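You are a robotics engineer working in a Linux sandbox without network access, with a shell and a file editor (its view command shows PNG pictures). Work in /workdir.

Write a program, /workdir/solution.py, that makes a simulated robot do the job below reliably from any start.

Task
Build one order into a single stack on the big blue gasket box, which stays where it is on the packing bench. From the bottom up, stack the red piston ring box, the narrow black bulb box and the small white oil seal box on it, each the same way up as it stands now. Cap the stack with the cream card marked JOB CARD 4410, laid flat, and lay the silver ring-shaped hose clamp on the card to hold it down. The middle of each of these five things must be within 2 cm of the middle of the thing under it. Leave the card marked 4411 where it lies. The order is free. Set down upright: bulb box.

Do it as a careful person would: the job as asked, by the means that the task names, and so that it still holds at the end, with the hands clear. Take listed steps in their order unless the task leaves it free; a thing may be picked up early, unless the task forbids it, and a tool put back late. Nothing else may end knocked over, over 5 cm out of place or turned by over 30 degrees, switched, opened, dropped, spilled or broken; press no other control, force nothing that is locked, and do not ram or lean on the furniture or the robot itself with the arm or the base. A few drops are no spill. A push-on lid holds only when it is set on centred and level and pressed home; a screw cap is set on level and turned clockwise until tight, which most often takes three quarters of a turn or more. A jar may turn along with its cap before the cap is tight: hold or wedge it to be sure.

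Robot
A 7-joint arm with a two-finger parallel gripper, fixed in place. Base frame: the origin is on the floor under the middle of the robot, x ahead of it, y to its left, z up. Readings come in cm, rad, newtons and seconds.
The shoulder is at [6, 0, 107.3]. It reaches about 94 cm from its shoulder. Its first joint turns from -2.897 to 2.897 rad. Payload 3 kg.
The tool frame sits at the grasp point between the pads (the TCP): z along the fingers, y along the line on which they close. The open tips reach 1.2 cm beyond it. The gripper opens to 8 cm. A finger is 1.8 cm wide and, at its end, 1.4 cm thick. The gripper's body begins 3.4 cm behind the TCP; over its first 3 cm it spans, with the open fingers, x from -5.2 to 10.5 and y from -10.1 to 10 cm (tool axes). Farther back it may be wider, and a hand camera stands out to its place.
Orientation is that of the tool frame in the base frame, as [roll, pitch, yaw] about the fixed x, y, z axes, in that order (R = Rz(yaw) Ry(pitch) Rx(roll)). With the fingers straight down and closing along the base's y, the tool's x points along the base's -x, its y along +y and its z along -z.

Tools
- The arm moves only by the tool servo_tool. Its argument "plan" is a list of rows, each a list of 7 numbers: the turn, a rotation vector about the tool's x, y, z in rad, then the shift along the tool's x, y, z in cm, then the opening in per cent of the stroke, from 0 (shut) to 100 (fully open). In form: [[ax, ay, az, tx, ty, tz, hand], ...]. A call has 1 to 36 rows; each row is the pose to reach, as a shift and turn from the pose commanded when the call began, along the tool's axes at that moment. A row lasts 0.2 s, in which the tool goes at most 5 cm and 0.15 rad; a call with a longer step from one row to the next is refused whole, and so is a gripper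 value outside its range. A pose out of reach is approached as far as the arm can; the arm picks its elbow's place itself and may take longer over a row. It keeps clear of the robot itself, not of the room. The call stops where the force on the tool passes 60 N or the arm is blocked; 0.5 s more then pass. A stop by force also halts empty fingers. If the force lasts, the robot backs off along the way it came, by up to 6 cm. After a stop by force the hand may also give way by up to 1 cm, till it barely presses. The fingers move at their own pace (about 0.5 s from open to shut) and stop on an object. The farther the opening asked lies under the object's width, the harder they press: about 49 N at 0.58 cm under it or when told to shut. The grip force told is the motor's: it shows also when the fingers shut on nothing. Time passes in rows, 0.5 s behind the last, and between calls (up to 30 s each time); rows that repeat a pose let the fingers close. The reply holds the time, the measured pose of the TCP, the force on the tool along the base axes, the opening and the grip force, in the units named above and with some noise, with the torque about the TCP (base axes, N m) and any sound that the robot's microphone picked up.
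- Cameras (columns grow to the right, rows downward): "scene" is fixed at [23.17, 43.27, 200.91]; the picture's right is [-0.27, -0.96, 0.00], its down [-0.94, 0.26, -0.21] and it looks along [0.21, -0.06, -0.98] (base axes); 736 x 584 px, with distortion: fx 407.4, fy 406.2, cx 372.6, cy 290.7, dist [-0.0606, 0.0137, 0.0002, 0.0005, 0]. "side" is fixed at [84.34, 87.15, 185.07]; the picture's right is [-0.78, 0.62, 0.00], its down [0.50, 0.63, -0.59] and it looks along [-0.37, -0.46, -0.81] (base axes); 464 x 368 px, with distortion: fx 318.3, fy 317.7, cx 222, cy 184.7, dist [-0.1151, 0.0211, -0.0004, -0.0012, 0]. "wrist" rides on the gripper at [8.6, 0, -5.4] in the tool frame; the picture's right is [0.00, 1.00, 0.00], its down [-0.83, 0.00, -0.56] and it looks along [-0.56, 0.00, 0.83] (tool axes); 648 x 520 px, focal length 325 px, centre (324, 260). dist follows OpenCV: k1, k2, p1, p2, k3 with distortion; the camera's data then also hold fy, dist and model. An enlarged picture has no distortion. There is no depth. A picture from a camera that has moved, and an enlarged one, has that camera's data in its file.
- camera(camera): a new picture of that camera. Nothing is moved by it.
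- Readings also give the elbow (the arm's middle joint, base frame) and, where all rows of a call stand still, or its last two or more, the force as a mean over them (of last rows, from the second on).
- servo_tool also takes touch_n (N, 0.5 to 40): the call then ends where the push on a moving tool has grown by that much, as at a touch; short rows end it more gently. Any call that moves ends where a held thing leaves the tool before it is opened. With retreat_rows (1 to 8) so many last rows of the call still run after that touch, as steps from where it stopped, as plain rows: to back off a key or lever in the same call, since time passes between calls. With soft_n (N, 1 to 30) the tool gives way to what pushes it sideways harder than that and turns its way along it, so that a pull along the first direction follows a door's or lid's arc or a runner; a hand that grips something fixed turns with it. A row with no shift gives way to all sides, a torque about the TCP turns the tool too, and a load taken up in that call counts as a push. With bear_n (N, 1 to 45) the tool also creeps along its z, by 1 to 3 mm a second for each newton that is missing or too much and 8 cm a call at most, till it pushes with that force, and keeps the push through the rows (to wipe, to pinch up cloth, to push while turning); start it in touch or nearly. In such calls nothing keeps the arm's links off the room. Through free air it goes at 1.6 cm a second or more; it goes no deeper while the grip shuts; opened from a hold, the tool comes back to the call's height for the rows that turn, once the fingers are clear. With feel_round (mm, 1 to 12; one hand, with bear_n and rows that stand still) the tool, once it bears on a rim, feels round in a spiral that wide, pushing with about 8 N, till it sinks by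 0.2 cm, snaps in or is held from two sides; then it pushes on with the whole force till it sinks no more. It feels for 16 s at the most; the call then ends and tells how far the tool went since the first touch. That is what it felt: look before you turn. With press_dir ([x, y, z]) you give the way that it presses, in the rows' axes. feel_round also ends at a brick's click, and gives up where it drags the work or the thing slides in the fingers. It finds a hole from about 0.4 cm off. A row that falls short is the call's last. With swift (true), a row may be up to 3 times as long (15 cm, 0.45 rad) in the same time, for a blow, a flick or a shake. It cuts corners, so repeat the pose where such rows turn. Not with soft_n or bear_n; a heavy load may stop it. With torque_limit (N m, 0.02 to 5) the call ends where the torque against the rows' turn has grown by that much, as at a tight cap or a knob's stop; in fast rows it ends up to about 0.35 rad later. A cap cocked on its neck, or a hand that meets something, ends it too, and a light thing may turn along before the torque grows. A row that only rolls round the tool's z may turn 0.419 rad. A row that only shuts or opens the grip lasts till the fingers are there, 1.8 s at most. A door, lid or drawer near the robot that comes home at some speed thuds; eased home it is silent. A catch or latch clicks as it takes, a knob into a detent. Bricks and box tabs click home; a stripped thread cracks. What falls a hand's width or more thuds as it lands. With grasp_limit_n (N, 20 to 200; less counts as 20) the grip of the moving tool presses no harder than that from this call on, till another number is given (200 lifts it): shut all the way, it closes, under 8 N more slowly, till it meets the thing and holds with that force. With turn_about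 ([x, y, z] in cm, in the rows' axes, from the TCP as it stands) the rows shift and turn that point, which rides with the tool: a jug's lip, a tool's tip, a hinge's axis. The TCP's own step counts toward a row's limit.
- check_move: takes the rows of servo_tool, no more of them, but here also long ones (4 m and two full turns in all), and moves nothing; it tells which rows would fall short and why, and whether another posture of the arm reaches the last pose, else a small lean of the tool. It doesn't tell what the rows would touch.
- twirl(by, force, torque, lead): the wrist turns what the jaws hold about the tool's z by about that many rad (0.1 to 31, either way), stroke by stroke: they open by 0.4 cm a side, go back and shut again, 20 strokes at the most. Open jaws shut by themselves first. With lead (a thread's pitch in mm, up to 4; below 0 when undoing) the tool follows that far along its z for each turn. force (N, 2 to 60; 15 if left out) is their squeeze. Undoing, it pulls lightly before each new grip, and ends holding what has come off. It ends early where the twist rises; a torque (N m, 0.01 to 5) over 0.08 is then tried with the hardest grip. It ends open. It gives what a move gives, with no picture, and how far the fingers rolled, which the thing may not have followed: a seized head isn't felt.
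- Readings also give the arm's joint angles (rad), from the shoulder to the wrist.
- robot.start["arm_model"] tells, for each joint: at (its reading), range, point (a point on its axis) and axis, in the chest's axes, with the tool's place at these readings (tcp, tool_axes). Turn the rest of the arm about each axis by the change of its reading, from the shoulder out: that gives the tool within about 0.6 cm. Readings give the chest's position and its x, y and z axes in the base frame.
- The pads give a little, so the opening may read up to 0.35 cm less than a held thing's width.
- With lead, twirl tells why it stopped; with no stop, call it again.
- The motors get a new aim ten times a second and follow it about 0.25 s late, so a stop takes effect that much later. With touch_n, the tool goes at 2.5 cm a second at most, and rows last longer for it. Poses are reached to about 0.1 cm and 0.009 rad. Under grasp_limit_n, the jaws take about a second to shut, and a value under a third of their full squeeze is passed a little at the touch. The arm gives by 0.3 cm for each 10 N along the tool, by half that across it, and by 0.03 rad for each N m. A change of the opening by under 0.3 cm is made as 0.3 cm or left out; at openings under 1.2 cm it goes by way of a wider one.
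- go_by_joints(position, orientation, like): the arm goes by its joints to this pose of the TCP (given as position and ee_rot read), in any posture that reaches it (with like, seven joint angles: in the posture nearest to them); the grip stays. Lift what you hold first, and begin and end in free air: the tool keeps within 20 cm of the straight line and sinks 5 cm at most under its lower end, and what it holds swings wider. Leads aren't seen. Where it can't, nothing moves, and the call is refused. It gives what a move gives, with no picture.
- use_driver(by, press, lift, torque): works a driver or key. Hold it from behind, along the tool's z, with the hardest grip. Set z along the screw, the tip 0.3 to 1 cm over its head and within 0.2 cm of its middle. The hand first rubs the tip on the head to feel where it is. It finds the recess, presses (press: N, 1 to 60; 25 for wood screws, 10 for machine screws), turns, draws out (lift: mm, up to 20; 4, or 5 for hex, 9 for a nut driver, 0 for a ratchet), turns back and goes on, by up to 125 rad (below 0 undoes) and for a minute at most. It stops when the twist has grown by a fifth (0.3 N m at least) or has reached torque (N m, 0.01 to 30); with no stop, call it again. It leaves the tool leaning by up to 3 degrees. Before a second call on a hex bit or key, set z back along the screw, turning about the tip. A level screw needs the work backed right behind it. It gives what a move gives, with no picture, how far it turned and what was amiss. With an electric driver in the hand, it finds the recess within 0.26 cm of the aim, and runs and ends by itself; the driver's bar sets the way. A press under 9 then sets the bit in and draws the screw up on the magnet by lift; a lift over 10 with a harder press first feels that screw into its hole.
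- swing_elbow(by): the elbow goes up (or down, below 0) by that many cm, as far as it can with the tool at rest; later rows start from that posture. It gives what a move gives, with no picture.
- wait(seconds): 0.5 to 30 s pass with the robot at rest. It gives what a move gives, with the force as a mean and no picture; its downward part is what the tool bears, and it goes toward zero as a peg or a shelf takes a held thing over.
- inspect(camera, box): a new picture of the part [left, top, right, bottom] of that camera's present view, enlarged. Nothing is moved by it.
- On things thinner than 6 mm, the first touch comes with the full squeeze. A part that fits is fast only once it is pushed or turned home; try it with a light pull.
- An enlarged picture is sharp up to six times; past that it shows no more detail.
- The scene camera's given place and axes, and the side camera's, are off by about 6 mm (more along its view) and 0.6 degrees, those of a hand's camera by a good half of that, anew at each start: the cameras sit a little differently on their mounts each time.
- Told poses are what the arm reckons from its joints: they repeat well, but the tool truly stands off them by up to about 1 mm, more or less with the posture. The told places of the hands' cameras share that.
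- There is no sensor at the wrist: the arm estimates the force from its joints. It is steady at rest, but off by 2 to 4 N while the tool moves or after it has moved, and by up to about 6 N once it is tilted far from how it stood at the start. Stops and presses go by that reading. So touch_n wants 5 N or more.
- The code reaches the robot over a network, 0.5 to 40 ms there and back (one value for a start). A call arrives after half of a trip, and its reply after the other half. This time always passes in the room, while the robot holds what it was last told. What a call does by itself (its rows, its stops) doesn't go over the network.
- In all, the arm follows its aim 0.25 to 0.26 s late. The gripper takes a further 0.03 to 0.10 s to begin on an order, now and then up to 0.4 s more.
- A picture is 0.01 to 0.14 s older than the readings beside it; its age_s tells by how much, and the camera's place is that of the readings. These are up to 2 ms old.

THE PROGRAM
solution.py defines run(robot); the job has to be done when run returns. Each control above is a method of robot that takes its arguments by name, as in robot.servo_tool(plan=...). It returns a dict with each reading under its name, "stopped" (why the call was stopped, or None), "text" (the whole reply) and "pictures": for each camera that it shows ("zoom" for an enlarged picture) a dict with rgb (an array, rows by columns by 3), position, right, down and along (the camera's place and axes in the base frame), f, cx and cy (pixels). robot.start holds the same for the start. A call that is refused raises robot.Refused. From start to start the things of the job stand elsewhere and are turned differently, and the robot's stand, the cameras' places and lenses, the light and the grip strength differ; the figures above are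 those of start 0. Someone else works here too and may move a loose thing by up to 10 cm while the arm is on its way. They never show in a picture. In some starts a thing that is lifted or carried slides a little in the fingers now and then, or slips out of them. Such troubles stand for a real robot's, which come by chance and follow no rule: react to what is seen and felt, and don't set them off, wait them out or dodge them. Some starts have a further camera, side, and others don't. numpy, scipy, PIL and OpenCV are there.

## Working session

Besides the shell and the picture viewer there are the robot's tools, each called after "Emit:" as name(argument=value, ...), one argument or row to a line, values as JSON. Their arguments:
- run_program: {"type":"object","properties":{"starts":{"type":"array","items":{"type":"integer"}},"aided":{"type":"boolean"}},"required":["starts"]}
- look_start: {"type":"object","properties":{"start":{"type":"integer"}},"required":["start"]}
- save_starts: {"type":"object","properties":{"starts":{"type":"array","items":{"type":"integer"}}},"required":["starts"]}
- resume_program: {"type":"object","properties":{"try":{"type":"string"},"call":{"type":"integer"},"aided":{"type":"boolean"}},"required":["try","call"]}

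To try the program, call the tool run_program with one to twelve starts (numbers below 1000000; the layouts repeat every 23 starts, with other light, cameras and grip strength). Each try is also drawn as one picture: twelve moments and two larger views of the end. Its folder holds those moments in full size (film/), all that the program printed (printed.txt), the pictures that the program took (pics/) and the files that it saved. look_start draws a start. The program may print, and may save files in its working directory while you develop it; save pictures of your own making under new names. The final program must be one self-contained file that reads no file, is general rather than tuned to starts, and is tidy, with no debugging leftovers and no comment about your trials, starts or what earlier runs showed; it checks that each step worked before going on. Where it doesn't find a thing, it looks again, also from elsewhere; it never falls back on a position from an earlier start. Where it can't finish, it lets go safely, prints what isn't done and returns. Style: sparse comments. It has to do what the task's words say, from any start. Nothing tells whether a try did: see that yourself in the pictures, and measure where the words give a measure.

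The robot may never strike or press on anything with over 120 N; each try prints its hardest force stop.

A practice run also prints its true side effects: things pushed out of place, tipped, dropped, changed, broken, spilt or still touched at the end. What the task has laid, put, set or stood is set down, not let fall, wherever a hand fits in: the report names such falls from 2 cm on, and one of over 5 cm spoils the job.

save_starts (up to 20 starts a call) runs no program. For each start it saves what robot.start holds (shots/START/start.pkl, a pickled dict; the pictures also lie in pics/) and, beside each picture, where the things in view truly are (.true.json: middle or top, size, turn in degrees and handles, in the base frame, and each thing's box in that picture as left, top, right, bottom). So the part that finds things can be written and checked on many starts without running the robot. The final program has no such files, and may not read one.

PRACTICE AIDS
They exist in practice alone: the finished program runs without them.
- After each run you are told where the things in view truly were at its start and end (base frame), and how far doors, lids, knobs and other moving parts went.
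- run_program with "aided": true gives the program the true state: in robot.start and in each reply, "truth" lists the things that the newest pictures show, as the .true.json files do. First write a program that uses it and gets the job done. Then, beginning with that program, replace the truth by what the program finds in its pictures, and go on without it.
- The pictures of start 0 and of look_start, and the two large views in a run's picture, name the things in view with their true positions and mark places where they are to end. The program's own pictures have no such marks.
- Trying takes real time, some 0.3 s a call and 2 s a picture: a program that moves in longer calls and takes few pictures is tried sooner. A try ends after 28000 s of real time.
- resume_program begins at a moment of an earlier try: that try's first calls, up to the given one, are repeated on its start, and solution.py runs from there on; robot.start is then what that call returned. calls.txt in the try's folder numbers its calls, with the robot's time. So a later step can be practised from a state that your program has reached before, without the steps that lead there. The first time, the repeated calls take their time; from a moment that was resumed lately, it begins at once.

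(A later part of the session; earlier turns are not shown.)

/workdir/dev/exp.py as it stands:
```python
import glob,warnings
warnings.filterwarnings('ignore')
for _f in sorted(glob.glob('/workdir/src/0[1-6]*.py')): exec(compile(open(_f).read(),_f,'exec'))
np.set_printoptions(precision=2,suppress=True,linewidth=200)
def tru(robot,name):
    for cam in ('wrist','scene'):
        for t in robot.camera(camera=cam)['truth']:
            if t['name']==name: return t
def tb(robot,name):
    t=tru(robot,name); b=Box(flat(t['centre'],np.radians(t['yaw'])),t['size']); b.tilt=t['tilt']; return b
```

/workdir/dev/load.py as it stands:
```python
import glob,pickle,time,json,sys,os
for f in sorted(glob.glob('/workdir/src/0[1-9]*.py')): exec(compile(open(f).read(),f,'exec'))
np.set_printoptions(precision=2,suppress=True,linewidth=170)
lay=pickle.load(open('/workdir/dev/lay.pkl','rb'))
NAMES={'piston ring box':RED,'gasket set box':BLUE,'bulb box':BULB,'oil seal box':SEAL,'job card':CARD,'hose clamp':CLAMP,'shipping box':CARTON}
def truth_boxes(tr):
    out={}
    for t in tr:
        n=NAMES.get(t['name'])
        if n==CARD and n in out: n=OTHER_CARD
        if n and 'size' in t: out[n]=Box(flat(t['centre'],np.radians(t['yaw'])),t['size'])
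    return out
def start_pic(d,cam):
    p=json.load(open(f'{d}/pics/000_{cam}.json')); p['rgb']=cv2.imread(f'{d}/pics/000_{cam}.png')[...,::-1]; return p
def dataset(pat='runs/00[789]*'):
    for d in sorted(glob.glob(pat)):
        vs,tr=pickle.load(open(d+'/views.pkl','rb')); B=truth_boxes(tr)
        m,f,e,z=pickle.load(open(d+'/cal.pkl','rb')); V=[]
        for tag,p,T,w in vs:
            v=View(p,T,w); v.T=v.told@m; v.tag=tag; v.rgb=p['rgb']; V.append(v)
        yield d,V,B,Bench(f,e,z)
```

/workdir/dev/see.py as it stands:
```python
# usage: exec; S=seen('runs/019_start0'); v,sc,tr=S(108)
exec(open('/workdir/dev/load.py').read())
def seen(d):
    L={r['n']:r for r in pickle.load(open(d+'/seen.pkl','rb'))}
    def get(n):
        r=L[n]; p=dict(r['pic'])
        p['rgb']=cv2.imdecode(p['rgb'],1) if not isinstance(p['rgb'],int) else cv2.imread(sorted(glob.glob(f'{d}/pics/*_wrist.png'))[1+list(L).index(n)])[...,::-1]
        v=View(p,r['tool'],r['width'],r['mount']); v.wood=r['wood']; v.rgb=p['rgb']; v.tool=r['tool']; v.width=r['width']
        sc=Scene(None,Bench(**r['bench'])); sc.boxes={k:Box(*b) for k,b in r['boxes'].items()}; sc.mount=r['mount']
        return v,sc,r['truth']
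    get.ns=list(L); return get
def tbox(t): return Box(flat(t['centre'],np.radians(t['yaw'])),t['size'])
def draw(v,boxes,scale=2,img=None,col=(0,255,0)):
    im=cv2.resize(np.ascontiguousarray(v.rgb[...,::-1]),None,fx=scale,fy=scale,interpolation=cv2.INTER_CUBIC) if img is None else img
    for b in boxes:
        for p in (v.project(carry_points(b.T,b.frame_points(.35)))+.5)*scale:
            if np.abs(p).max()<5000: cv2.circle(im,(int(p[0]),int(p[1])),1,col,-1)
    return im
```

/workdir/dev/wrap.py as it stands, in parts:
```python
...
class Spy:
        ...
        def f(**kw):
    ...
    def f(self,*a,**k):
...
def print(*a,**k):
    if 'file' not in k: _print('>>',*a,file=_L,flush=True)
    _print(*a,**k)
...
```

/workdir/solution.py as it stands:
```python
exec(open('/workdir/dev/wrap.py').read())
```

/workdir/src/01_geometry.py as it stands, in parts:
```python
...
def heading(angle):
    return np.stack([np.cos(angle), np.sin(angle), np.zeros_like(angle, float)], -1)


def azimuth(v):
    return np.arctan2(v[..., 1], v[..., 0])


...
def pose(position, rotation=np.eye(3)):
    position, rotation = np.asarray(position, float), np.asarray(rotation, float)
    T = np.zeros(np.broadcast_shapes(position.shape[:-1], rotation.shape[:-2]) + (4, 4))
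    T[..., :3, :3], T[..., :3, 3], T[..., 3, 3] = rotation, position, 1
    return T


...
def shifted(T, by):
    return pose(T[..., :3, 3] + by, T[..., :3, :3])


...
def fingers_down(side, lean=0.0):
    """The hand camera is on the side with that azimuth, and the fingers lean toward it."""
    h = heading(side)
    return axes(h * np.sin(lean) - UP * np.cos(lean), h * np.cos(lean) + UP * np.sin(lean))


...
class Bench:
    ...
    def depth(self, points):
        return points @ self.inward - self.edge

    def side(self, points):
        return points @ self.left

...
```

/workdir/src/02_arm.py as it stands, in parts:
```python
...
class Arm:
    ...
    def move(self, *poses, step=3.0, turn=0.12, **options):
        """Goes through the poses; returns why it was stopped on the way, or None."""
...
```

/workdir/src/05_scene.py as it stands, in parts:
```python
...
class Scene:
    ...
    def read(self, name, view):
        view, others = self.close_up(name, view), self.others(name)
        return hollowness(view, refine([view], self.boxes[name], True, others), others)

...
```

Emit:
run_program(
  starts=[151,152,153,154,155,156,157,158,159,160,161,173],
)

```text
start 151: the program ran to its end; ended at 373 s after 223 calls; force stops 0; side effects: none; picture: runs/069_start151/film.png
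truly, at the start (base frame, cm): piston ring box middle [79.1, 11.9, 89.4], turned 37.0 degrees; gasket set box middle [52.3, 30.3, 89.6], turned -38.0 degrees; bulb box middle [22.6, 65.9, 91.9], turned 142.0 degrees; oil seal box middle [32.8, 49.0, 89.4], turned -163.0 degrees; job card middle [17.3, 74.3, 87.9], turned -43.0 degrees; hose clamp middle [29.4, 71.9, 88.5], turned 149.0 degrees
truly, at the end (base frame, cm): piston ring box middle [52.4, 30.6, 92.9], turned 64.0 degrees; gasket set box middle [52.3, 30.5, 89.6], turned -38.0 degrees; bulb box middle [52.4, 30.7, 98.4], turned 97.0 degrees; oil seal box middle [52.4, 30.8, 103.9], turned 158.0 degrees; job card middle [52.5, 30.7, 105.4], turned -60.0 degrees; hose clamp middle [52.2, 30.9, 106.0], turned 157.0 degrees
truly, parts that move: packing bench top centre drawer slides from 0 (shut) to 400 (open) mm: 0 at the start, 0 to 0 on the way, 0 at the end; label printer print button slides from 0 (shut) to 6 (open) mm: -0 at the start, -0 to -0 on the way, -0 at the end; label printer lid turns from 0 (shut) to 95 (open) degrees: -0 at the start, -0 to -0 on the way, -0 at the end; parcel scale platform slides from -1 (shut) to 8 (open) mm: -0 at the start, -0 to -0 on the way, -0 at the end; packing bench top right drawer slides from 0 (shut) to 400 (open) mm: 0 at the start, 0 to 0 on the way, 0 at the end; packing bench middle centre drawer slides from 0 (shut) to 400 (open) mm: 0 at the start, 0 to 0 on the way, 0 at the end; packing bench top left drawer slides from 0 (shut) to 400 (open) mm: 0 at the start, 0 to 0 on the way, 0 at the end; packing bench bottom centre drawer slides from 0 (shut) to 400 (open) mm: 0 at the start, 0 to 0 on the way, 0 at the end

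start 152: the program ran to its end; ended at 388 s after 227 calls; force stops 0; side effects: none; picture: runs/069_start152/film.png
truly, at the start (base frame, cm): piston ring box middle [85.9, 18.8, 89.0], turned -164.0 degrees; gasket set box middle [64.2, 45.4, 89.2], turned 131.0 degrees; bulb box middle [35.5, 71.1, 91.5], turned 138.0 degrees; oil seal box middle [37.5, 84.6, 89.0], turned 138.0 degrees; job card middle [22.0, 83.3, 87.5], turned -38.0 degrees; hose clamp middle [49.2, 68.4, 88.1], turned -9.0 degrees
truly, at the end (base frame, cm): piston ring box middle [63.8, 45.4, 92.5], turned -61.0 degrees; gasket set box middle [64.2, 45.4, 89.2], turned 131.0 degrees; bulb box middle [63.9, 45.6, 98.0], turned 138.0 degrees; oil seal box middle [63.8, 45.5, 103.5], turned 73.0 degrees; job card middle [63.9, 45.4, 105.0], turned -30.0 degrees; hose clamp middle [64.2, 45.5, 105.6], turned -7.0 degrees
truly, parts that move: label printer print button slides from 0 (shut) to 6 (open) mm: -0 at the start, -0 to -0 on the way, -0 at the end; packing bench top right drawer slides from 0 (shut) to 400 (open) mm: 0 at the start, 0 to 0 on the way, 0 at the end; packing bench middle right drawer slides from 0 (shut) to 400 (open) mm: 0 at the start, 0 to 0 on the way, 0 at the end; parcel scale platform slides from -1 (shut) to 8 (open) mm: -0 at the start, -0 to -0 on the way, -0 at the end; packing bench top centre drawer slides from 0 (shut) to 400 (open) mm: 0 at the start, 0 to 0 on the way, 0 at the end; label printer lid turns from 0 (shut) to 95 (open) degrees: -0 at the start, -0 to -0 on the way, -0 at the end; packing bench top left drawer slides from 0 (shut) to 400 (open) mm: 0 at the start, 0 to 0 on the way, 0 at the end; packing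 bench middle left drawer slides from 0 (shut) to 400 (open) mm: 0 at the start, 0 to 0 on the way, 0 at the end
Setback: the hose clamp seems to have been moved.

start 153: the program ran to its end; ended at 864 s after 445 calls; force stops 5, the hardest at 60 N; side effects: none; picture: runs/069_start153/film.png
truly, at the start (base frame, cm): piston ring box middle [92.9, 17.8, 89.3], turned -57.0 degrees; gasket set box middle [59.0, 40.0, 89.6], turned -96.0 degrees; bulb box middle [38.8, 67.3, 91.8], turned -57.0 degrees; oil seal box middle [37.6, 54.5, 89.3], turned -141.0 degrees; job card middle [26.3, 74.4, 87.9], turned -43.0 degrees; hose clamp middle [46.4, 64.1, 88.4], turned 135.0 degrees
truly, at the end (base frame, cm): piston ring box middle [58.8, 39.4, 92.8], turned 0.0 degrees; gasket set box middle [59.0, 40.0, 89.6], turned -96.0 degrees; bulb box middle [58.8, 39.5, 98.3], turned -58.0 degrees; oil seal box middle [58.9, 39.5, 103.8], turned -112.0 degrees; job card middle [58.9, 39.6, 105.3], turned -39.0 degrees; hose clamp middle [58.5, 39.8, 105.9], turned 136.0 degrees; shipping box middle [65.4, 67.9, 94.3], turned -43.0 degrees
truly, parts that move: packing bench top centre drawer slides from 0 (shut) to 400 (open) mm: 0 at the start, 0 to 0 on the way, 0 at the end; label printer print button slides from 0 (shut) to 6 (open) mm: -0 at the start, -0 to -0 on the way, -0 at the end; label printer lid turns from 0 (shut) to 95 (open) degrees: -0 at the start, -0 to -0 on the way, -0 at the end; parcel scale platform slides from -1 (shut) to 8 (open) mm: -0 at the start, -0 to -0 on the way, -0 at the end; packing bench middle right drawer slides from 0 (shut) to 400 (open) mm: 0 at the start, 0 to 0 on the way, 0 at the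 end; packing bench middle centre drawer slides from 0 (shut) to 400 (open) mm: 0 at the start, 0 to 0 on the way, 0 at the end; packing bench top left drawer slides from 0 (shut) to 400 (open) mm: 0 at the start, 0 to 0 on the way, 0 at the end; packing bench middle left drawer slides from 0 (shut) to 400 (open) mm: 0 at the start, 0 to 0 on the way, 0 at the end
Setback: the piston ring box seems to have been moved.
Setback: the piston ring box stuck on its way (stopped in row 7: the force on the tool passed its limit at 60 N (the readings are from after the stop); the commanded pose is now the measured one).
Setback: the piston ring box stuck on its way (stopped in row 11: the force on the tool passed its limit at 60 N (the readings are from after the stop); the commanded pose is now the measured one).
Setback: the piston ring box stuck on its way (stopped in row 11: the force on the tool passed its limit at 60 N (the readings are from after the stop); the commanded pose is now the measured one).
Setback: the piston ring box stuck on its way (stopped in row 7: the force on the tool passed its limit at 60 N (the readings are from after the stop); the commanded pose is now the measured one).
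Setback: the piston ring box stuck on its way (stopped in row 19: the force on the tool passed its limit at 60 N (the readings are from after the stop); the commanded pose is now the measured one).

start 154: the program ran to its end; ended at 504 s after 309 calls; force stops 0; side effects: none; picture: runs/069_start154/film.png
truly, at the start (base frame, cm): piston ring box middle [85.4, 28.4, 89.1], turned 51.0 degrees; gasket set box middle [65.1, 33.0, 89.4], turned -120.0 degrees; bulb box middle [26.6, 70.7, 91.6], turned -44.0 degrees; oil seal box middle [41.9, 61.3, 89.1], turned -21.0 degrees; job card middle [27.9, 79.2, 87.6], turned -43.0 degrees; hose clamp middle [21.2, 75.6, 88.2], turned 5.0 degrees
truly, at the end (base frame, cm): piston ring box middle [65.3, 33.6, 92.6], turned 63.0 degrees; gasket set box middle [65.1, 33.0, 89.4], turned -120.0 degrees; bulb box middle [65.2, 33.7, 98.1], turned -66.0 degrees; oil seal box middle [65.3, 33.7, 103.6], turned -22.0 degrees; job card middle [65.3, 33.7, 105.1], turned -45.0 degrees; hose clamp middle [65.7, 33.7, 105.8], turned 7.0 degrees
truly, parts that move: label printer print button slides from 0 (shut) to 6 (open) mm: -0 at the start, -0 to -0 on the way, -0 at the end; label printer lid turns from 0 (shut) to 95 (open) degrees: -0 at the start, -0 to -0 on the way, -0 at the end; packing bench top centre drawer slides from 0 (shut) to 400 (open) mm: 0 at the start, 0 to 0 on the way, 0 at the end; packing bench middle centre drawer slides from 0 (shut) to 400 (open) mm: 0 at the start, 0 to 0 on the way, 0 at the end; packing bench top left drawer slides from 0 (shut) to 400 (open) mm: 0 at the start, 0 to 0 on the way, 0 at the end; packing bench bottom centre drawer slides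 from 0 (shut) to 400 (open) mm: 0 at the start, 0 to 0 on the way, 0 at the end; packing bench middle left drawer slides from 0 (shut) to 400 (open) mm: 0 at the start, 0 to 0 on the way, 0 at the end
Setback: the oil seal box isn't in the hand.

start 155: the program ran to its end; ended at 370 s after 218 calls; force stops 0; side effects: none; picture: runs/069_start155/film.png
truly, at the start (base frame, cm): piston ring box middle [66.3, -46.1, 90.2], turned 152.0 degrees; gasket set box middle [67.7, -27.0, 90.5], turned -157.0 degrees; bulb box middle [74.5, 18.8, 92.7], turned 66.0 degrees; oil seal box middle [56.3, 11.5, 90.2], turned 39.0 degrees; job card middle [63.9, 30.2, 88.8], turned -83.0 degrees; hose clamp middle [55.8, 0.4, 89.3], turned -59.0 degrees
truly, at the end (base frame, cm): piston ring box middle [68.1, -26.8, 93.7], turned 113.0 degrees; gasket set box middle [67.7, -27.0, 90.5], turned -157.0 degrees; bulb box middle [68.2, -26.7, 99.2], turned 65.0 degrees; oil seal box middle [68.2, -26.7, 104.7], turned 28.0 degrees; job card middle [68.1, -26.6, 106.3], turned -95.0 degrees; hose clamp middle [68.4, -26.9, 106.9], turned -53.0 degrees; shipping box middle [89.5, 0.0, 95.2], turned -83.0 degrees; label printer print button middle [94.3, -48.4, 98.5], slid to -0.0 (shut 0.0, open 0.6)
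truly, parts that move: label printer print button slides from 0 (shut) to 6 (open) mm: -0 at the start, -0 to -0 on the way, -0 at the end; label printer lid turns from 0 (shut) to 95 (open) degrees: -0 at the start, -0 to -0 on the way, -0 at the end; packing bench top centre drawer slides from 0 (shut) to 400 (open) mm: 0 at the start, 0 to 0 on the way, 0 at the end; packing bench middle centre drawer slides from 0 (shut) to 400 (open) mm: 0 at the start, 0 to 0 on the way, 0 at the end; packing bench middle left drawer slides from 0 (shut) to 400 (open) mm: 0 at the start, 0 to 0 on the way, 0 at the end; packing bench top left drawer slides from 0 (shut) to 400 (open) mm: 0 at the start, 0 to 0 on the way, 0 at the end; packing bench bottom centre drawer slides from 0 (shut) to 400 (open) mm: 0 at the start, 0 to 0 on the way, 0 at the end

start 156: the program ran to its end; ended at 380 s after 228 calls; force stops 0; side effects: none; picture: runs/069_start156/film.png
truly, at the start (base frame, cm): piston ring box middle [85.0, 10.1, 89.2], turned 159.0 degrees; gasket set box middle [61.8, 28.3, 89.4], turned -81.0 degrees; bulb box middle [32.2, 56.2, 91.7], turned 54.0 degrees; oil seal box middle [41.2, 39.6, 89.2], turned 171.0 degrees; job card middle [34.2, 64.2, 87.7], turned -45.0 degrees; hose clamp middle [53.8, 53.3, 88.3], turned 14.0 degrees
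truly, at the end (base frame, cm): piston ring box middle [61.8, 28.2, 92.7], turned -84.0 degrees; gasket set box middle [61.8, 28.3, 89.4], turned -81.0 degrees; bulb box middle [61.8, 28.3, 98.2], turned 53.0 degrees; oil seal box middle [61.8, 28.3, 103.7], turned 156.0 degrees; job card middle [61.8, 28.3, 105.2], turned -39.0 degrees; hose clamp middle [62.1, 28.4, 105.8], turned 14.0 degrees
truly, parts that move: label printer print button slides from 0 (shut) to 6 (open) mm: -0 at the start, -0 to -0 on the way, -0 at the end; label printer lid turns from 0 (shut) to 95 (open) degrees: -0 at the start, -0 to -0 on the way, -0 at the end; packing bench top centre drawer slides from 0 (shut) to 400 (open) mm: 0 at the start, 0 to 0 on the way, 0 at the end; packing bench middle centre drawer slides from 0 (shut) to 400 (open) mm: 0 at the start, 0 to 0 on the way, 0 at the end; packing bench top right drawer slides from 0 (shut) to 400 (open) mm: 0 at the start, 0 to 0 on the way, 0 at the end; packing bench top left drawer slides from 0 (shut) to 400 (open) mm: 0 at the start, 0 to 0 on the way, 0 at the end; packing bench middle left drawer slides from 0 (shut) to 400 (open) mm: 0 at the start, 0 to 0 on the way, 0 at the end; packing bench bottom centre drawer slides from 0 (shut) to 400 (open) mm: 0 at the start, 0 to 0 on the way, 0 at the end
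Setback: the hose clamp seems to have been moved.

start 157: the program ran to its end; ended at 382 s after 226 calls; force stops 0; side effects: none; picture: runs/069_start157/film.png
truly, at the start (base frame, cm): piston ring box middle [69.7, 16.9, 90.0], turned 84.0 degrees; gasket set box middle [49.2, 29.2, 90.2], turned -81.0 degrees; bulb box middle [31.6, 67.5, 92.5], turned 5.0 degrees; oil seal box middle [30.1, 40.2, 90.0], turned 114.0 degrees; job card middle [24.2, 62.5, 88.5], turned -45.0 degrees; hose clamp middle [34.1, 57.8, 89.1], turned -19.0 degrees
truly, at the end (base frame, cm): piston ring box middle [49.4, 29.0, 93.5], turned 105.0 degrees; gasket set box middle [49.2, 29.2, 90.2], turned -81.0 degrees; bulb box middle [49.7, 29.1, 99.0], turned 5.0 degrees; oil seal box middle [49.8, 29.3, 104.5], turned 156.0 degrees; job card middle [49.7, 29.4, 106.0], turned -56.0 degrees; hose clamp middle [50.3, 29.2, 106.6], turned -16.0 degrees; shipping box middle [63.1, 54.5, 95.0], turned -45.0 degrees
truly, parts that move: label printer print button slides from 0 (shut) to 6 (open) mm: -0 at the start, -0 to -0 on the way, -0 at the end; label printer lid turns from 0 (shut) to 95 (open) degrees: -0 at the start, -0 to -0 on the way, -0 at the end; packing bench top centre drawer slides from 0 (shut) to 400 (open) mm: 0 at the start, 0 to 0 on the way, 0 at the end; packing bench middle centre drawer slides from 0 (shut) to 400 (open) mm: 0 at the start, 0 to 0 on the way, 0 at the end; packing bench bottom centre drawer slides from 0 (shut) to 400 (open) mm: 0 at the start, 0 to 0 on the way, 0 at the end; packing bench top left drawer slides from 0 (shut) to 400 (open) mm: 0 at the start, 0 to 0 on the way, 0 at the end; packing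 bench middle left drawer slides from 0 (shut) to 400 (open) mm: 0 at the start, 0 to 0 on the way, 0 at the end
Setback: the hose clamp seems to have been moved.

start 158: the program ran to its end; ended at 421 s after 264 calls; force stops 0; side effects: none; picture: runs/069_start158/film.png
truly, at the start (base frame, cm): piston ring box middle [78.2, 10.1, 88.9], turned -84.0 degrees; gasket set box middle [59.2, 31.9, 89.2], turned 121.0 degrees; bulb box middle [24.0, 65.4, 91.4], turned -138.0 degrees; oil seal box middle [29.4, 53.4, 88.9], turned -68.0 degrees; job card middle [19.9, 75.0, 87.4], turned -47.0 degrees; hose clamp middle [31.8, 63.7, 88.0], turned -109.0 degrees; shipping box middle [58.4, 65.7, 93.9], turned -47.0 degrees
truly, at the end (base frame, cm): piston ring box middle [59.1, 31.9, 92.4], turned 21.0 degrees; gasket set box middle [59.2, 31.9, 89.2], turned 121.0 degrees; bulb box middle [59.2, 32.0, 97.9], turned -138.0 degrees; oil seal box middle [59.2, 32.0, 103.4], turned -26.0 degrees; job card middle [59.2, 32.1, 104.9], turned -42.0 degrees; hose clamp middle [58.9, 31.4, 105.6], turned -109.0 degrees; shipping box middle [58.4, 65.7, 93.9], turned -47.0 degrees
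truly, parts that move: packing bench top centre drawer slides from 0 (shut) to 400 (open) mm: 0 at the start, 0 to 0 on the way, 0 at the end; label printer print button slides from 0 (shut) to 6 (open) mm: -0 at the start, -0 to -0 on the way, -0 at the end; label printer lid turns from 0 (shut) to 95 (open) degrees: -0 at the start, -0 to -0 on the way, -0 at the end; parcel scale platform slides from -1 (shut) to 8 (open) mm: -0 at the start, -0 to -0 on the way, -0 at the end; packing bench top right drawer slides from 0 (shut) to 400 (open) mm: 0 at the start, 0 to 0 on the way, 0 at the end; packing bench top left drawer slides from 0 (shut) to 400 (open) mm: 0 at the start, 0 to 0 on the way, 0 at the end
Setback: a move was cut short (stopped in row 4: the held thing left the tool; the commanded pose is now the measured one).

start 159: the program ran to its end; ended at 369 s after 212 calls; force stops 0; side effects: none; picture: runs/069_start159/film.png
truly, at the start (base frame, cm): piston ring box middle [76.3, 1.2, 90.5], turned 138.0 degrees; gasket set box middle [52.9, 23.7, 90.7], turned 118.0 degrees; bulb box middle [30.7, 45.7, 93.0], turned 118.0 degrees; oil seal box middle [37.1, 34.6, 90.5], turned 60.0 degrees; job card middle [26.9, 64.5, 89.0], turned -48.0 degrees; hose clamp middle [42.8, 47.7, 89.6], turned -175.0 degrees
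truly, at the end (base frame, cm): piston ring box middle [52.7, 24.1, 94.0], turned -160.0 degrees; gasket set box middle [52.9, 23.7, 90.7], turned 118.0 degrees; bulb box middle [52.7, 24.1, 99.5], turned 118.0 degrees; oil seal box middle [52.7, 24.1, 105.0], turned 63.0 degrees; job card middle [52.7, 24.1, 106.5], turned -65.0 degrees; hose clamp middle [52.3, 24.1, 107.1], turned -175.0 degrees; shipping box middle [65.3, 54.4, 95.5], turned -48.0 degrees
truly, parts that move: packing bench top centre drawer slides from 0 (shut) to 400 (open) mm: 0 at the start, 0 to 0 on the way, 0 at the end; label printer print button slides from 0 (shut) to 6 (open) mm: -0 at the start, -0 to -0 on the way, -0 at the end; label printer lid turns from 0 (shut) to 95 (open) degrees: -0 at the start, -0 to -0 on the way, -0 at the end; packing bench middle centre drawer slides from 0 (shut) to 400 (open) mm: 0 at the start, 0 to 0 on the way, 0 at the end; packing bench top left drawer slides from 0 (shut) to 400 (open) mm: 0 at the start, 0 to 0 on the way, 0 at the end; packing bench middle left drawer slides from 0 (shut) to 400 (open) mm: 0 at the start, 0 to 0 on the way, 0 at the end

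start 160: the program ran to its end; ended at 398 s after 235 calls; force stops 0; side effects: none; picture: runs/069_start160/film.png
truly, at the start (base frame, cm): piston ring box middle [81.1, 22.1, 89.2], turned -122.0 degrees; gasket set box middle [67.5, 32.5, 89.4], turned -122.0 degrees; bulb box middle [38.6, 42.5, 91.7], turned -83.0 degrees; oil seal box middle [55.4, 47.0, 89.2], turned -59.0 degrees; job card middle [31.4, 66.5, 87.7], turned -41.0 degrees; hose clamp middle [38.5, 70.3, 88.3], turned -52.0 degrees
truly, at the end (base frame, cm): piston ring box middle [67.5, 32.4, 92.7], turned -113.0 degrees; gasket set box middle [67.5, 32.5, 89.4], turned -122.0 degrees; bulb box middle [67.4, 32.4, 98.2], turned -83.0 degrees; oil seal box middle [67.4, 32.5, 103.7], turned -20.0 degrees; job card middle [67.4, 32.5, 105.2], turned -34.0 degrees; hose clamp middle [67.5, 31.9, 105.8], turned -78.0 degrees; shipping box middle [70.7, 61.5, 94.2], turned -41.0 degrees
truly, parts that move: label printer print button slides from 0 (shut) to 6 (open) mm: -0 at the start, -0 to -0 on the way, -0 at the end; label printer lid turns from 0 (shut) to 95 (open) degrees: -0 at the start, -0 to -0 on the way, -0 at the end; packing bench top centre drawer slides from 0 (shut) to 400 (open) mm: 0 at the start, 0 to 0 on the way, 0 at the end; packing bench middle centre drawer slides from 0 (shut) to 400 (open) mm: 0 at the start, 0 to 0 on the way, 0 at the end; packing bench bottom centre drawer slides from 0 (shut) to 400 (open) mm: 0 at the start, 0 to 0 on the way, 0 at the end; packing bench top left drawer slides from 0 (shut) to 400 (open) mm: 0 at the start, 0 to 0 on the way, 0 at the end; packing bench middle left drawer slides from 0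 (shut) to 400 (open) mm: 0 at the start, 0 to 0 on the way, 0 at the end

start 161: the program ran to its end; ended at 376 s after 221 calls; force stops 0; side effects: none; picture: runs/069_start161/film.png
truly, at the start (base frame, cm): piston ring box middle [85.2, 9.1, 89.8], turned 6.0 degrees; gasket set box middle [59.5, 41.9, 90.1], turned 18.0 degrees; bulb box middle [18.7, 75.5, 92.3], turned 28.0 degrees; oil seal box middle [41.1, 60.1, 89.8], turned -69.0 degrees; job card middle [32.4, 76.9, 88.3], turned -45.0 degrees; hose clamp middle [47.2, 66.6, 88.9], turned 48.0 degrees
truly, at the end (base frame, cm): piston ring box middle [59.2, 41.8, 93.3], turned 104.0 degrees; gasket set box middle [59.4, 42.0, 90.1], turned 19.0 degrees; bulb box middle [59.2, 41.8, 98.8], turned 28.0 degrees; oil seal box middle [59.2, 41.8, 104.3], turned -114.0 degrees; job card middle [59.2, 41.7, 105.8], turned -41.0 degrees; hose clamp middle [59.5, 42.1, 106.5], turned 48.0 degrees
truly, parts that move: label printer print button slides from 0 (shut) to 6 (open) mm: -0 at the start, -0 to -0 on the way, -0 at the end; label printer lid turns from 0 (shut) to 95 (open) degrees: -0 at the start, -0 to -0 on the way, -0 at the end; packing bench top centre drawer slides from 0 (shut) to 400 (open) mm: 0 at the start, 0 to 0 on the way, 0 at the end; packing bench top left drawer slides from 0 (shut) to 400 (open) mm: 0 at the start, 0 to 0 on the way, 0 at the end; packing bench middle left drawer slides from 0 (shut) to 400 (open) mm: 0 at the start, 0 to 0 on the way, 0 at the end

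start 173: the program ran to its end; ended at 367 s after 226 calls; force stops 0; side effects: none; picture: runs/069_start173/film.png
truly, at the start (base frame, cm): piston ring box middle [80.7, 21.3, 88.6], turned -15.0 degrees; gasket set box middle [57.5, 34.6, 88.8], turned -137.0 degrees; bulb box middle [44.3, 55.0, 91.1], turned 11.0 degrees; oil seal box middle [36.4, 47.0, 88.6], turned 165.0 degrees; job card middle [24.2, 72.1, 87.1], turned -41.0 degrees; hose clamp middle [32.1, 62.8, 87.7], turned 86.0 degrees
truly, at the end (base frame, cm): piston ring box middle [57.6, 34.3, 92.1], turned 28.0 degrees; gasket set box middle [57.5, 34.6, 88.8], turned -137.0 degrees; bulb box middle [57.6, 34.4, 97.6], turned 11.0 degrees; oil seal box middle [57.7, 34.4, 103.1], turned 161.0 degrees; job card middle [57.7, 34.4, 104.6], turned -41.0 degrees; hose clamp middle [57.7, 34.8, 105.2], turned 84.0 degrees; shipping box middle [63.5, 67.3, 93.6], turned -41.0 degrees
truly, parts that move: label printer print button slides from 0 (shut) to 6 (open) mm: -0 at the start, -0 to -0 on the way, -0 at the end; label printer lid turns from 0 (shut) to 95 (open) degrees: -0 at the start, -0 to -0 on the way, -0 at the end; packing bench top centre drawer slides from 0 (shut) to 400 (open) mm: 0 at the start, 0 to 0 on the way, 0 at the end; packing bench top left drawer slides from 0 (shut) to 400 (open) mm: 0 at the start, 0 to 0 on the way, 0 at the end
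Setback: the hose clamp seems to have been moved.
```

```bash
cd /workdir; grep -v "go_by\|view\|^last_look\|^recover\|^locate" runs/069_start153/log.txt | sed 's/STOP stopped in row \([0-9]*\): the force on the tool passed.*/FORCE \1/; s/(stopped in row.*//; s/  */ /g; s/servo //' | sed -n '6,75p' | cut -c1-125
```

```text
 choose 40 -> 36 cost 0.56 (least 0.00) q [-0.37 0.48 0.14 2.1 1.98 1.26 -1.09] 0.7s
 choose 36 -> 23 cost 1.05 (least 0.25) q [-0.42 0.66 0.13 1.8 1.87 1.24 -0.95] 0.6s
shove piston ring box
 choose 2157 -> 22 cost 8.36 (least 1.58) q [-0.14 0.57 0.52 1.28 -0.53 0.85 -2.66] 5.6s
 #43 t=70 n=8 p=[88.69 17.89 97.7 ] F=[-0. 0. -1.] w=2.02 g=0 
 #45 t=73 n=8 p=[92.95 17.83 93.58] F=[ 1. -0. -1.] w=2.02 g=0 touch=10 
 #46 t=76 n=12 p=[92.89 17.89 92.33] F=[ 0. -0. -1.] w=2.02 g=0 touch=6 STOP stopped in row 10: touch
 #47 t=84 n=36 p=[90.06 14.8 92.31] F=[3. 2. 6.] w=1.98 g=0 bear_=8 
 #48 t=85 n=5 p=[89.49 14.14 92.31] F=[0. 1. 7.] w=1.98 g=0 bear_=8 
 #49 t=87 n=7 p=[89.46 14.12 96.72] F=[ 1. 1. -1.] w=2.02 g=0 
 #50 t=89 n=8 p=[ 85.02 13.32 115.96] F=[-0. -0. -0.] w=2.02 g=0 
 choose 36 -> 32 cost 0.61 (least 0.06) q [-0.44 0.38 0.27 2.28 2.05 1.24 -1.19] 0.4s
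 choose 34 -> 19 cost 0.87 (least 0.12) q [-0.41 0.62 0.14 1.87 1.89 1.25 -0.99] 0.3s
shove piston ring box
 choose 3323 -> 78 cost 8.22 (least 0.77) q [ 0.32 0.55 -0.07 1.22 -0.36 0.95 -2.34] 2.8s
 #57 t=104 n=8 p=[87.99 17.77 97.66] F=[-0. -1. -0.] w=2.02 g=0 
>> Setback: the piston ring box seems to have been moved.
 #59 t=105 n=3 p=[87.99 17.77 97.66] F=[-0. -1. -0.] w=2.41 g=0 
 #60 t=107 n=6 p=[ 85.57 18.84 101.92] F=[ 1. -1. -0.] w=2.41 g=0 
 #61 t=109 n=7 p=[ 81.93 17.57 115.99] F=[-1. 0. -1.] w=2.41 g=0 
stack piston ring box
 choose 40 -> 36 cost 0.58 (least 0.00) q [-0.44 0.47 0.23 2.13 1.97 1.23 -1.12] 0.2s
 choose 36 -> 23 cost 1.03 (least 0.23) q [-0.42 0.65 0.13 1.81 1.87 1.24 -0.96] 0.1s
shove piston ring box
 choose 2595 -> 46 cost 8.21 (least 1.36) q [-0.34 0.62 0.79 1.32 -0.72 0.89 -2.58] 2.0s
 #68 t=121 n=8 p=[88.01 17.16 97.73] F=[ 1. -1. -1.] w=2.02 g=0 
 #70 t=124 n=8 p=[92.26 17.1 93.52] F=[-1. -0. -2.] w=2.02 g=0 touch=10 
 #71 t=127 n=11 p=[92.25 17.06 92.35] F=[-1. -1. 0.] w=2.02 g=0 touch=6 STOP stopped in row 8: touch
 #72 t=134 n=36 p=[88.25 16.19 92.32] F=[ 6. -1. 9.] w=2.02 g=0 bear_=8 
 #73 t=136 n=5 p=[87.31 15.97 92.32] F=[-3. -2. 15.] w=2.02 g=0 bear_=8 
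 #74 t=138 n=6 p=[87.24 15.88 96.65] F=[-1. 1. -1.] w=2.02 g=0 
 #75 t=140 n=9 p=[ 82.64 14.87 115.93] F=[-0. -1. 1.] w=2.02 g=0 
 choose 40 -> 37 cost 0.56 (least 0.00) q [-0.43 0.45 0.23 2.17 1.99 1.24 -1.14] 0.2s
 choose 36 -> 26 cost 0.96 (least 0.21) q [-0.41 0.62 0.14 1.87 1.89 1.25 -0.99] 0.2s
shove piston ring box
 choose 3646 -> 47 cost 7.91 (least 1.43) q [ 0.14 0.52 0.11 1.25 -0.17 1. -2.86] 1.7s
 #82 t=154 n=8 p=[86.88 16.55 98.28] F=[ 2. -0. -0.] w=2.02 g=0 
 #84 t=157 n=8 p=[90.37 16.56 93.41] F=[ 1. -0. -1.] w=2.02 g=0 touch=10 
 #85 t=160 n=11 p=[90.42 16.55 92.27] F=[-0. -0. 1.] w=2.02 g=0 touch=6 STOP stopped in row 10: touch
 #86 t=161 n=36 p=[90.43 16.56 92.42] F=[ 0. -1. 2.] w=2.02 g=0 bear_=8 FORCE 7
 #87 t=163 n=7 p=[90.41 16.55 97.25] F=[ 0. 0. -1.] w=2.02 g=0 
>> Setback: the piston ring box stuck on its way 
 #88 t=164 n=3 p=[90.41 16.55 97.25] F=[ 0. 0. -1.] w=2.41 g=0 
 #89 t=166 n=6 p=[ 88.45 16.62 101.86] F=[-0. -0. -1.] w=2.41 g=0 
 #90 t=168 n=7 p=[ 84.51 15.71 115.92] F=[ 1. -1. 0.] w=2.41 g=0 
 SEE piston ring box NONE truth None
 FIT piston ring box [90.04 16.64 89.48] [10. 10. 3.] tilt 1 truth None 11s
 PRINT 0.13984375 [-0.01 -0.01 1. ]
stack piston ring box
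 choose 36 -> 26 cost 0.97 (least 0.21) q [-0.41 0.62 0.14 1.87 1.89 1.25 -0.99] 0.2s
 choose 40 -> 37 cost 0.56 (least 0.00) q [-0.43 0.45 0.23 2.17 1.99 1.24 -1.14] 0.2s
shove piston ring box
 choose 3646 -> 47 cost 7.88 (least 1.46) q [ 0.14 0.52 0.11 1.25 -0.17 1. -2.85] 1.9s
 #110 t=211 n=8 p=[86.94 16.66 98.21] F=[ 1. 0. -0.] w=2.02 g=0 
 #112 t=215 n=8 p=[90.36 16.49 93.59] F=[-0. 0. 0.] w=2.02 g=0 touch=10 
 #113 t=217 n=12 p=[90.36 16.61 92.28] F=[-0. 0. 1.] w=2.02 g=0 touch=6 STOP stopped in row 10: touch
 #114 t=220 n=36 p=[89.82 16.54 92.31] F=[0. 1. 0.] w=2.02 g=0 bear_=8 FORCE 11
 #115 t=222 n=7 p=[89.83 16.48 97.28] F=[ 0. -0. -0.] w=2.02 g=0 
>> Setback: the piston ring box stuck on its way 
 #116 t=223 n=3 p=[89.83 16.48 97.28] F=[ 0. -0. -0.] w=2.41 g=0 
 #117 t=225 n=6 p=[ 87.83 16.5 101.79] F=[ 0. 0. -1.] w=2.41 g=0 
 #118 t=227 n=7 p=[ 83.92 15.59 116.04] F=[-1. -1. -1.] w=2.41 g=0 
 SEE piston ring box NONE truth None
 FIT piston ring box [89.97 16.63 89.44] [10. 10. 3.] tilt 1 truth None 12s
 PRINT 0.139765625 [-0.01 0. 1. ]
stack piston ring box
 choose 36 -> 26 cost 0.96 (least 0.21) q [-0.41 0.62 0.14 1.87 1.89 1.25 -0.99] 0.2s
 choose 40 -> 37 cost 0.56 (least 0.00) q [-0.43 0.45 0.23 2.17 2. 1.24 -1.14] 0.4s
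shove piston ring box
 choose 3642 -> 49 cost 7.85 (least 1.49) q [-0.03 0.53 0.35 1.25 -0.32 1.01 -2.78] 3.2s
```

```bash
cd /workdir && python - <<'E'
exec(open('/workdir/dev/see.py').read())
g=seen('runs/069_start153'); last=None
for n in g.ns:
    sc=g(n)[1]
    if RED in sc.boxes:
        b=sc.boxes[RED]
        if last is None or np.linalg.norm(b.middle-last)>.15: print(n,b.middle,round(np.degrees(b.yaw)),'depth',round(sc.bench.depth(b.middle),1),'side',round(sc.bench.side(b.middle),1))
        last=b.middle
E
```

```text
30 [92.92 17.85 89.39] 33 depth 20.2 side -55.7
54 [89.48 14.21 89.39] 33 depth 15.2 side -55.7
58 [91.8  16.24 89.39] 9 depth 18.3 side -56.0
69 [92.23 17.08 89.39] 29 depth 19.2 side -55.8
79 [87.35 15.99 89.39] 29 depth 15.0 side -52.9
83 [90.09 16.56 89.39] 26 depth 17.3 side -54.6
94 [85.21 15.47 89.39] 26 depth 13.2 side -51.7
98 [90.07 16.62 89.39] 26 depth 17.4 side -54.5
122 [85.21 15.51 89.39] 116 depth 13.2 side -51.7
126 [89.97 16.61 89.39] 26 depth 17.3 side -54.4
150 [85.12 15.52 89.39] 116 depth 13.2 side -51.6
154 [89.94 16.56 89.39] 25 depth 17.2 side -54.4
178 [85.05 15.48 89.39] 115 depth 13.1 side -51.6
182 [89.91 16.58 89.39] 25 depth 17.2 side -54.4
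206 [85.05 15.47 89.39] 115 depth 13.1 side -51.6
210 [89.79 16.53 89.39] 25 depth 17.1 side -54.4
233 [84.91 15.47 89.39] 25 depth 13.0 side -51.5
237 [87.84 16.54 89.39] 30 depth 15.8 side -52.9
247 [82.96 15.45 89.39] 30 depth 11.6 side -50.1
251 [87.36 16.17 89.39] 23 depth 15.2 side -52.8
274 [72.87 11.67 89.39] 47 depth 2.0 side -45.3
278 [72.52 11.96 89.39] 43 depth 2.0 side -44.9
285 [59.06 41.54 99.55] 89 depth 14.4 side -14.8
295 [58.96 39.98 92.89] 90 depth 13.2 side -15.8
299 [58.74 39.48 92.89] 0 depth 12.7 side -16.0
```

```bash
cd /workdir && cat > dev/x153.py <<'E'
exec(open('/workdir/dev/exp.py').read())
def run(robot):
    a=Arm(robot); R=np.random.default_rng(1); top=90.89; sh=np.array([6,0,107.3])
    a.opening=2; a.move(shifted(a.pose,3*UP))
    for k in range(26):
        b=tb(robot,'piston ring box'); out=azimuth(b.middle-sh); r=np.linalg.norm((b.middle-sh)[:2])
        lean,op,F,step=R.choice([.4,.47,.55,.65]),R.choice([0,2,5]),R.choice([4,8,14]),R.choice([.15,.4]); sgn=1 if r<83.5 else -1
        side=out+R.choice([-.2,0,.2]); Rm=fingers_down(side,lean); T=pose(np.array([*b.middle[:2],top])-Rm@[-.8,0,TIP],Rm); a.opening=op
        a.move(shifted(T,3*UP),shifted(T,1.2*UP)); a.move(shifted(T,-.8*UP),step=.2,touch_n=6); z=a.pose[2,3]-T[2,3]
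        s=a.move(*[a.pose]*4,shifted(a.pose,3*sgn*heading(out)),step=step,bear_n=float(F),press_dir=(-UP@Rm).tolist()); f=np.array(a.reading['force']); z2=a.pose[2,3]-T[2,3]
        a.move(shifted(a.pose,4*UP)); c=tb(robot,'piston ring box')
        print(f'r{r:.0f} dir{sgn} lean{lean} op{op} F{F} st{step} dz {z:.2f} {z2:.2f} f {f@heading(out):.0f},{f[2]:.0f} moved {sgn*(c.middle-b.middle)@heading(out):.1f}',(s or '')[8:20])
E
echo "exec(open('/workdir/dev/x153.py').read())" > solution.py
```

```text
(no output)
```

Emit:
resume_program(
  try="069_start153",
  call=84,
  aided=true,
)

```text
start 153: the program ran to its end; ended at 384 s after 162 calls; force stops 17, the hardest at 60 N; side effects: none; picture: runs/070_start153/film.png
truly, at the start (base frame, cm): piston ring box middle [92.9, 17.8, 89.3], turned -57.0 degrees; gasket set box middle [59.0, 40.0, 89.6], turned -96.0 degrees; bulb box middle [38.8, 67.3, 91.8], turned -57.0 degrees; oil seal box middle [37.6, 54.5, 89.3], turned -141.0 degrees; job card middle [26.3, 74.4, 87.9], turned -43.0 degrees; hose clamp middle [46.4, 64.1, 88.4], turned 135.0 degrees
truly, at the end (base frame, cm): piston ring box middle [86.1, 16.0, 89.3], turned -67.0 degrees; gasket set box middle [59.0, 40.0, 89.6], turned -96.0 degrees; bulb box middle [38.8, 67.3, 91.8], turned -57.0 degrees; oil seal box middle [37.6, 54.5, 89.3], turned -141.0 degrees; job card middle [26.3, 74.4, 87.9], turned -43.0 degrees; hose clamp middle [46.4, 64.1, 88.4], turned 135.0 degrees; label printer print button middle [100.4, 34.2, 97.6], slid to -0.0 (shut 0.0, open 0.6); label printer lid middle [104.9, 48.7, 102.5], turned to -0.0 degrees (shut 0.0, open 95.0); packing bench top centre drawer middle [64.6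, 49.5, 75.4], slid to 0.0 (shut 0.0, open 40.0)
truly, parts that move: packing bench top centre drawer slides from 0 (shut) to 400 (open) mm: 0 at the start, 0 to 0 on the way, 0 at the end; label printer print button slides from 0 (shut) to 6 (open) mm: -0 at the start, -0 to -0 on the way, -0 at the end; label printer lid turns from 0 (shut) to 95 (open) degrees: -0 at the start, -0 to -0 on the way, -0 at the end; packing bench top right drawer slides from 0 (shut) to 400 (open) mm: 0 at the start, 0 to 0 on the way, 0 at the end; parcel scale platform slides from -1 (shut) to 8 (open) mm: -0 at the start, -0 to -0 on the way, -0 at the end; packing bench middle right drawer slides from 0 (shut) to 400 (open) mm: 0 at the start, 0 to 0 on the way, 0 at the end
r86 dir-1 lean0.47 op2 F14 st0.4 dz 0.07 -0.06 f -0,-1 moved 0.0 in row 7: th
r86 dir-1 lean0.4 op5 F14 st0.15 dz -0.03 -0.08 f 14,13 moved 2.4 
r83 dir1 lean0.65 op2 F4 st0.4 dz -0.01 -0.03 f -5,5 moved 0.6 
r84 dir-1 lean0.47 op2 F8 st0.15 dz -0.02 -0.05 f 1,0 moved 0.5 in row 21: t
r83 dir1 lean0.65 op5 F14 st0.4 dz 0.00 -0.08 f -9,13 moved 2.9 
r86 dir-1 lean0.47 op2 F14 st0.15 dz 0.01 -0.02 f 1,1 moved 0.0 in row 4: th
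r86 dir-1 lean0.4 op2 F14 st0.15 dz -0.09 -0.08 f -11,9 moved 0.1 in row 10: t
r86 dir-1 lean0.47 op5 F4 st0.4 dz -0.03 -0.07 f 2,5 moved 0.2 
r86 dir-1 lean0.4 op5 F4 st0.15 dz -0.05 -0.07 f 6,5 moved 0.2 
r86 dir-1 lean0.47 op0 F14 st0.4 dz -0.04 -0.12 f 4,15 moved 2.4 
r83 dir1 lean0.4 op5 F4 st0.4 dz -0.03 -0.06 f -4,5 moved 0.3 
r84 dir-1 lean0.47 op5 F4 st0.15 dz -0.03 -0.05 f 5,4 moved 0.2 
r83 dir1 lean0.47 op2 F4 st0.15 dz -0.02 -0.05 f -1,2 moved 0.3 in row 6: th
r84 dir-1 lean0.55 op2 F14 st0.15 dz -0.06 -0.05 f -1,2 moved 0.2 in row 9: th
r84 dir-1 lean0.65 op5 F8 st0.15 dz -0.04 -0.04 f -1,0 moved 0.2 in row 13: t
r83 dir1 lean0.55 op5 F8 st0.15 dz -0.04 -0.07 f -3,5 moved 0.2 in row 12: t
r84 dir-1 lean0.47 op2 F14 st0.4 dz -0.05 -0.01 f -1,0 moved 2.2 in row 13: t
r81 dir1 lean0.55 op5 F4 st0.15 dz -0.05 -0.05 f -1,1 moved 0.3 in row 21: t
r82 dir1 lean0.55 op2 F14 st0.4 dz -0.06 -0.07 f -3,2 moved 0.7 in row 9: th
r82 dir1 lean0.65 op0 F4 st0.4 dz -0.05 -0.07 f -1,2 moved 0.0 in row 7: th
r82 dir1 lean0.4 op5 F14 st0.4 dz -0.07 -0.10 f -3,3 moved 0.2 in row 7: th
r83 dir1 lean0.4 op2 F14 st0.15 dz -0.07 -0.10 f -2,2 moved 0.5 in row 14: t
r83 dir1 lean0.47 op0 F4 st0.4 dz -0.07 -0.13 f 0,0 moved 0.6 in row 13: t
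r84 dir-1 lean0.65 op5 F14 st0.15 dz -0.04 -0.11 f 15,12 moved 2.5 
r81 dir1 lean0.55 op0 F14 st0.15 dz -0.07 -0.07 f -1,1 moved 0.4 in row 10: t
r82 dir1 lean0.55 op0 F14 st0.15 dz -0.05 -0.10 f -3,3 moved 0.1 in row 8: th
```

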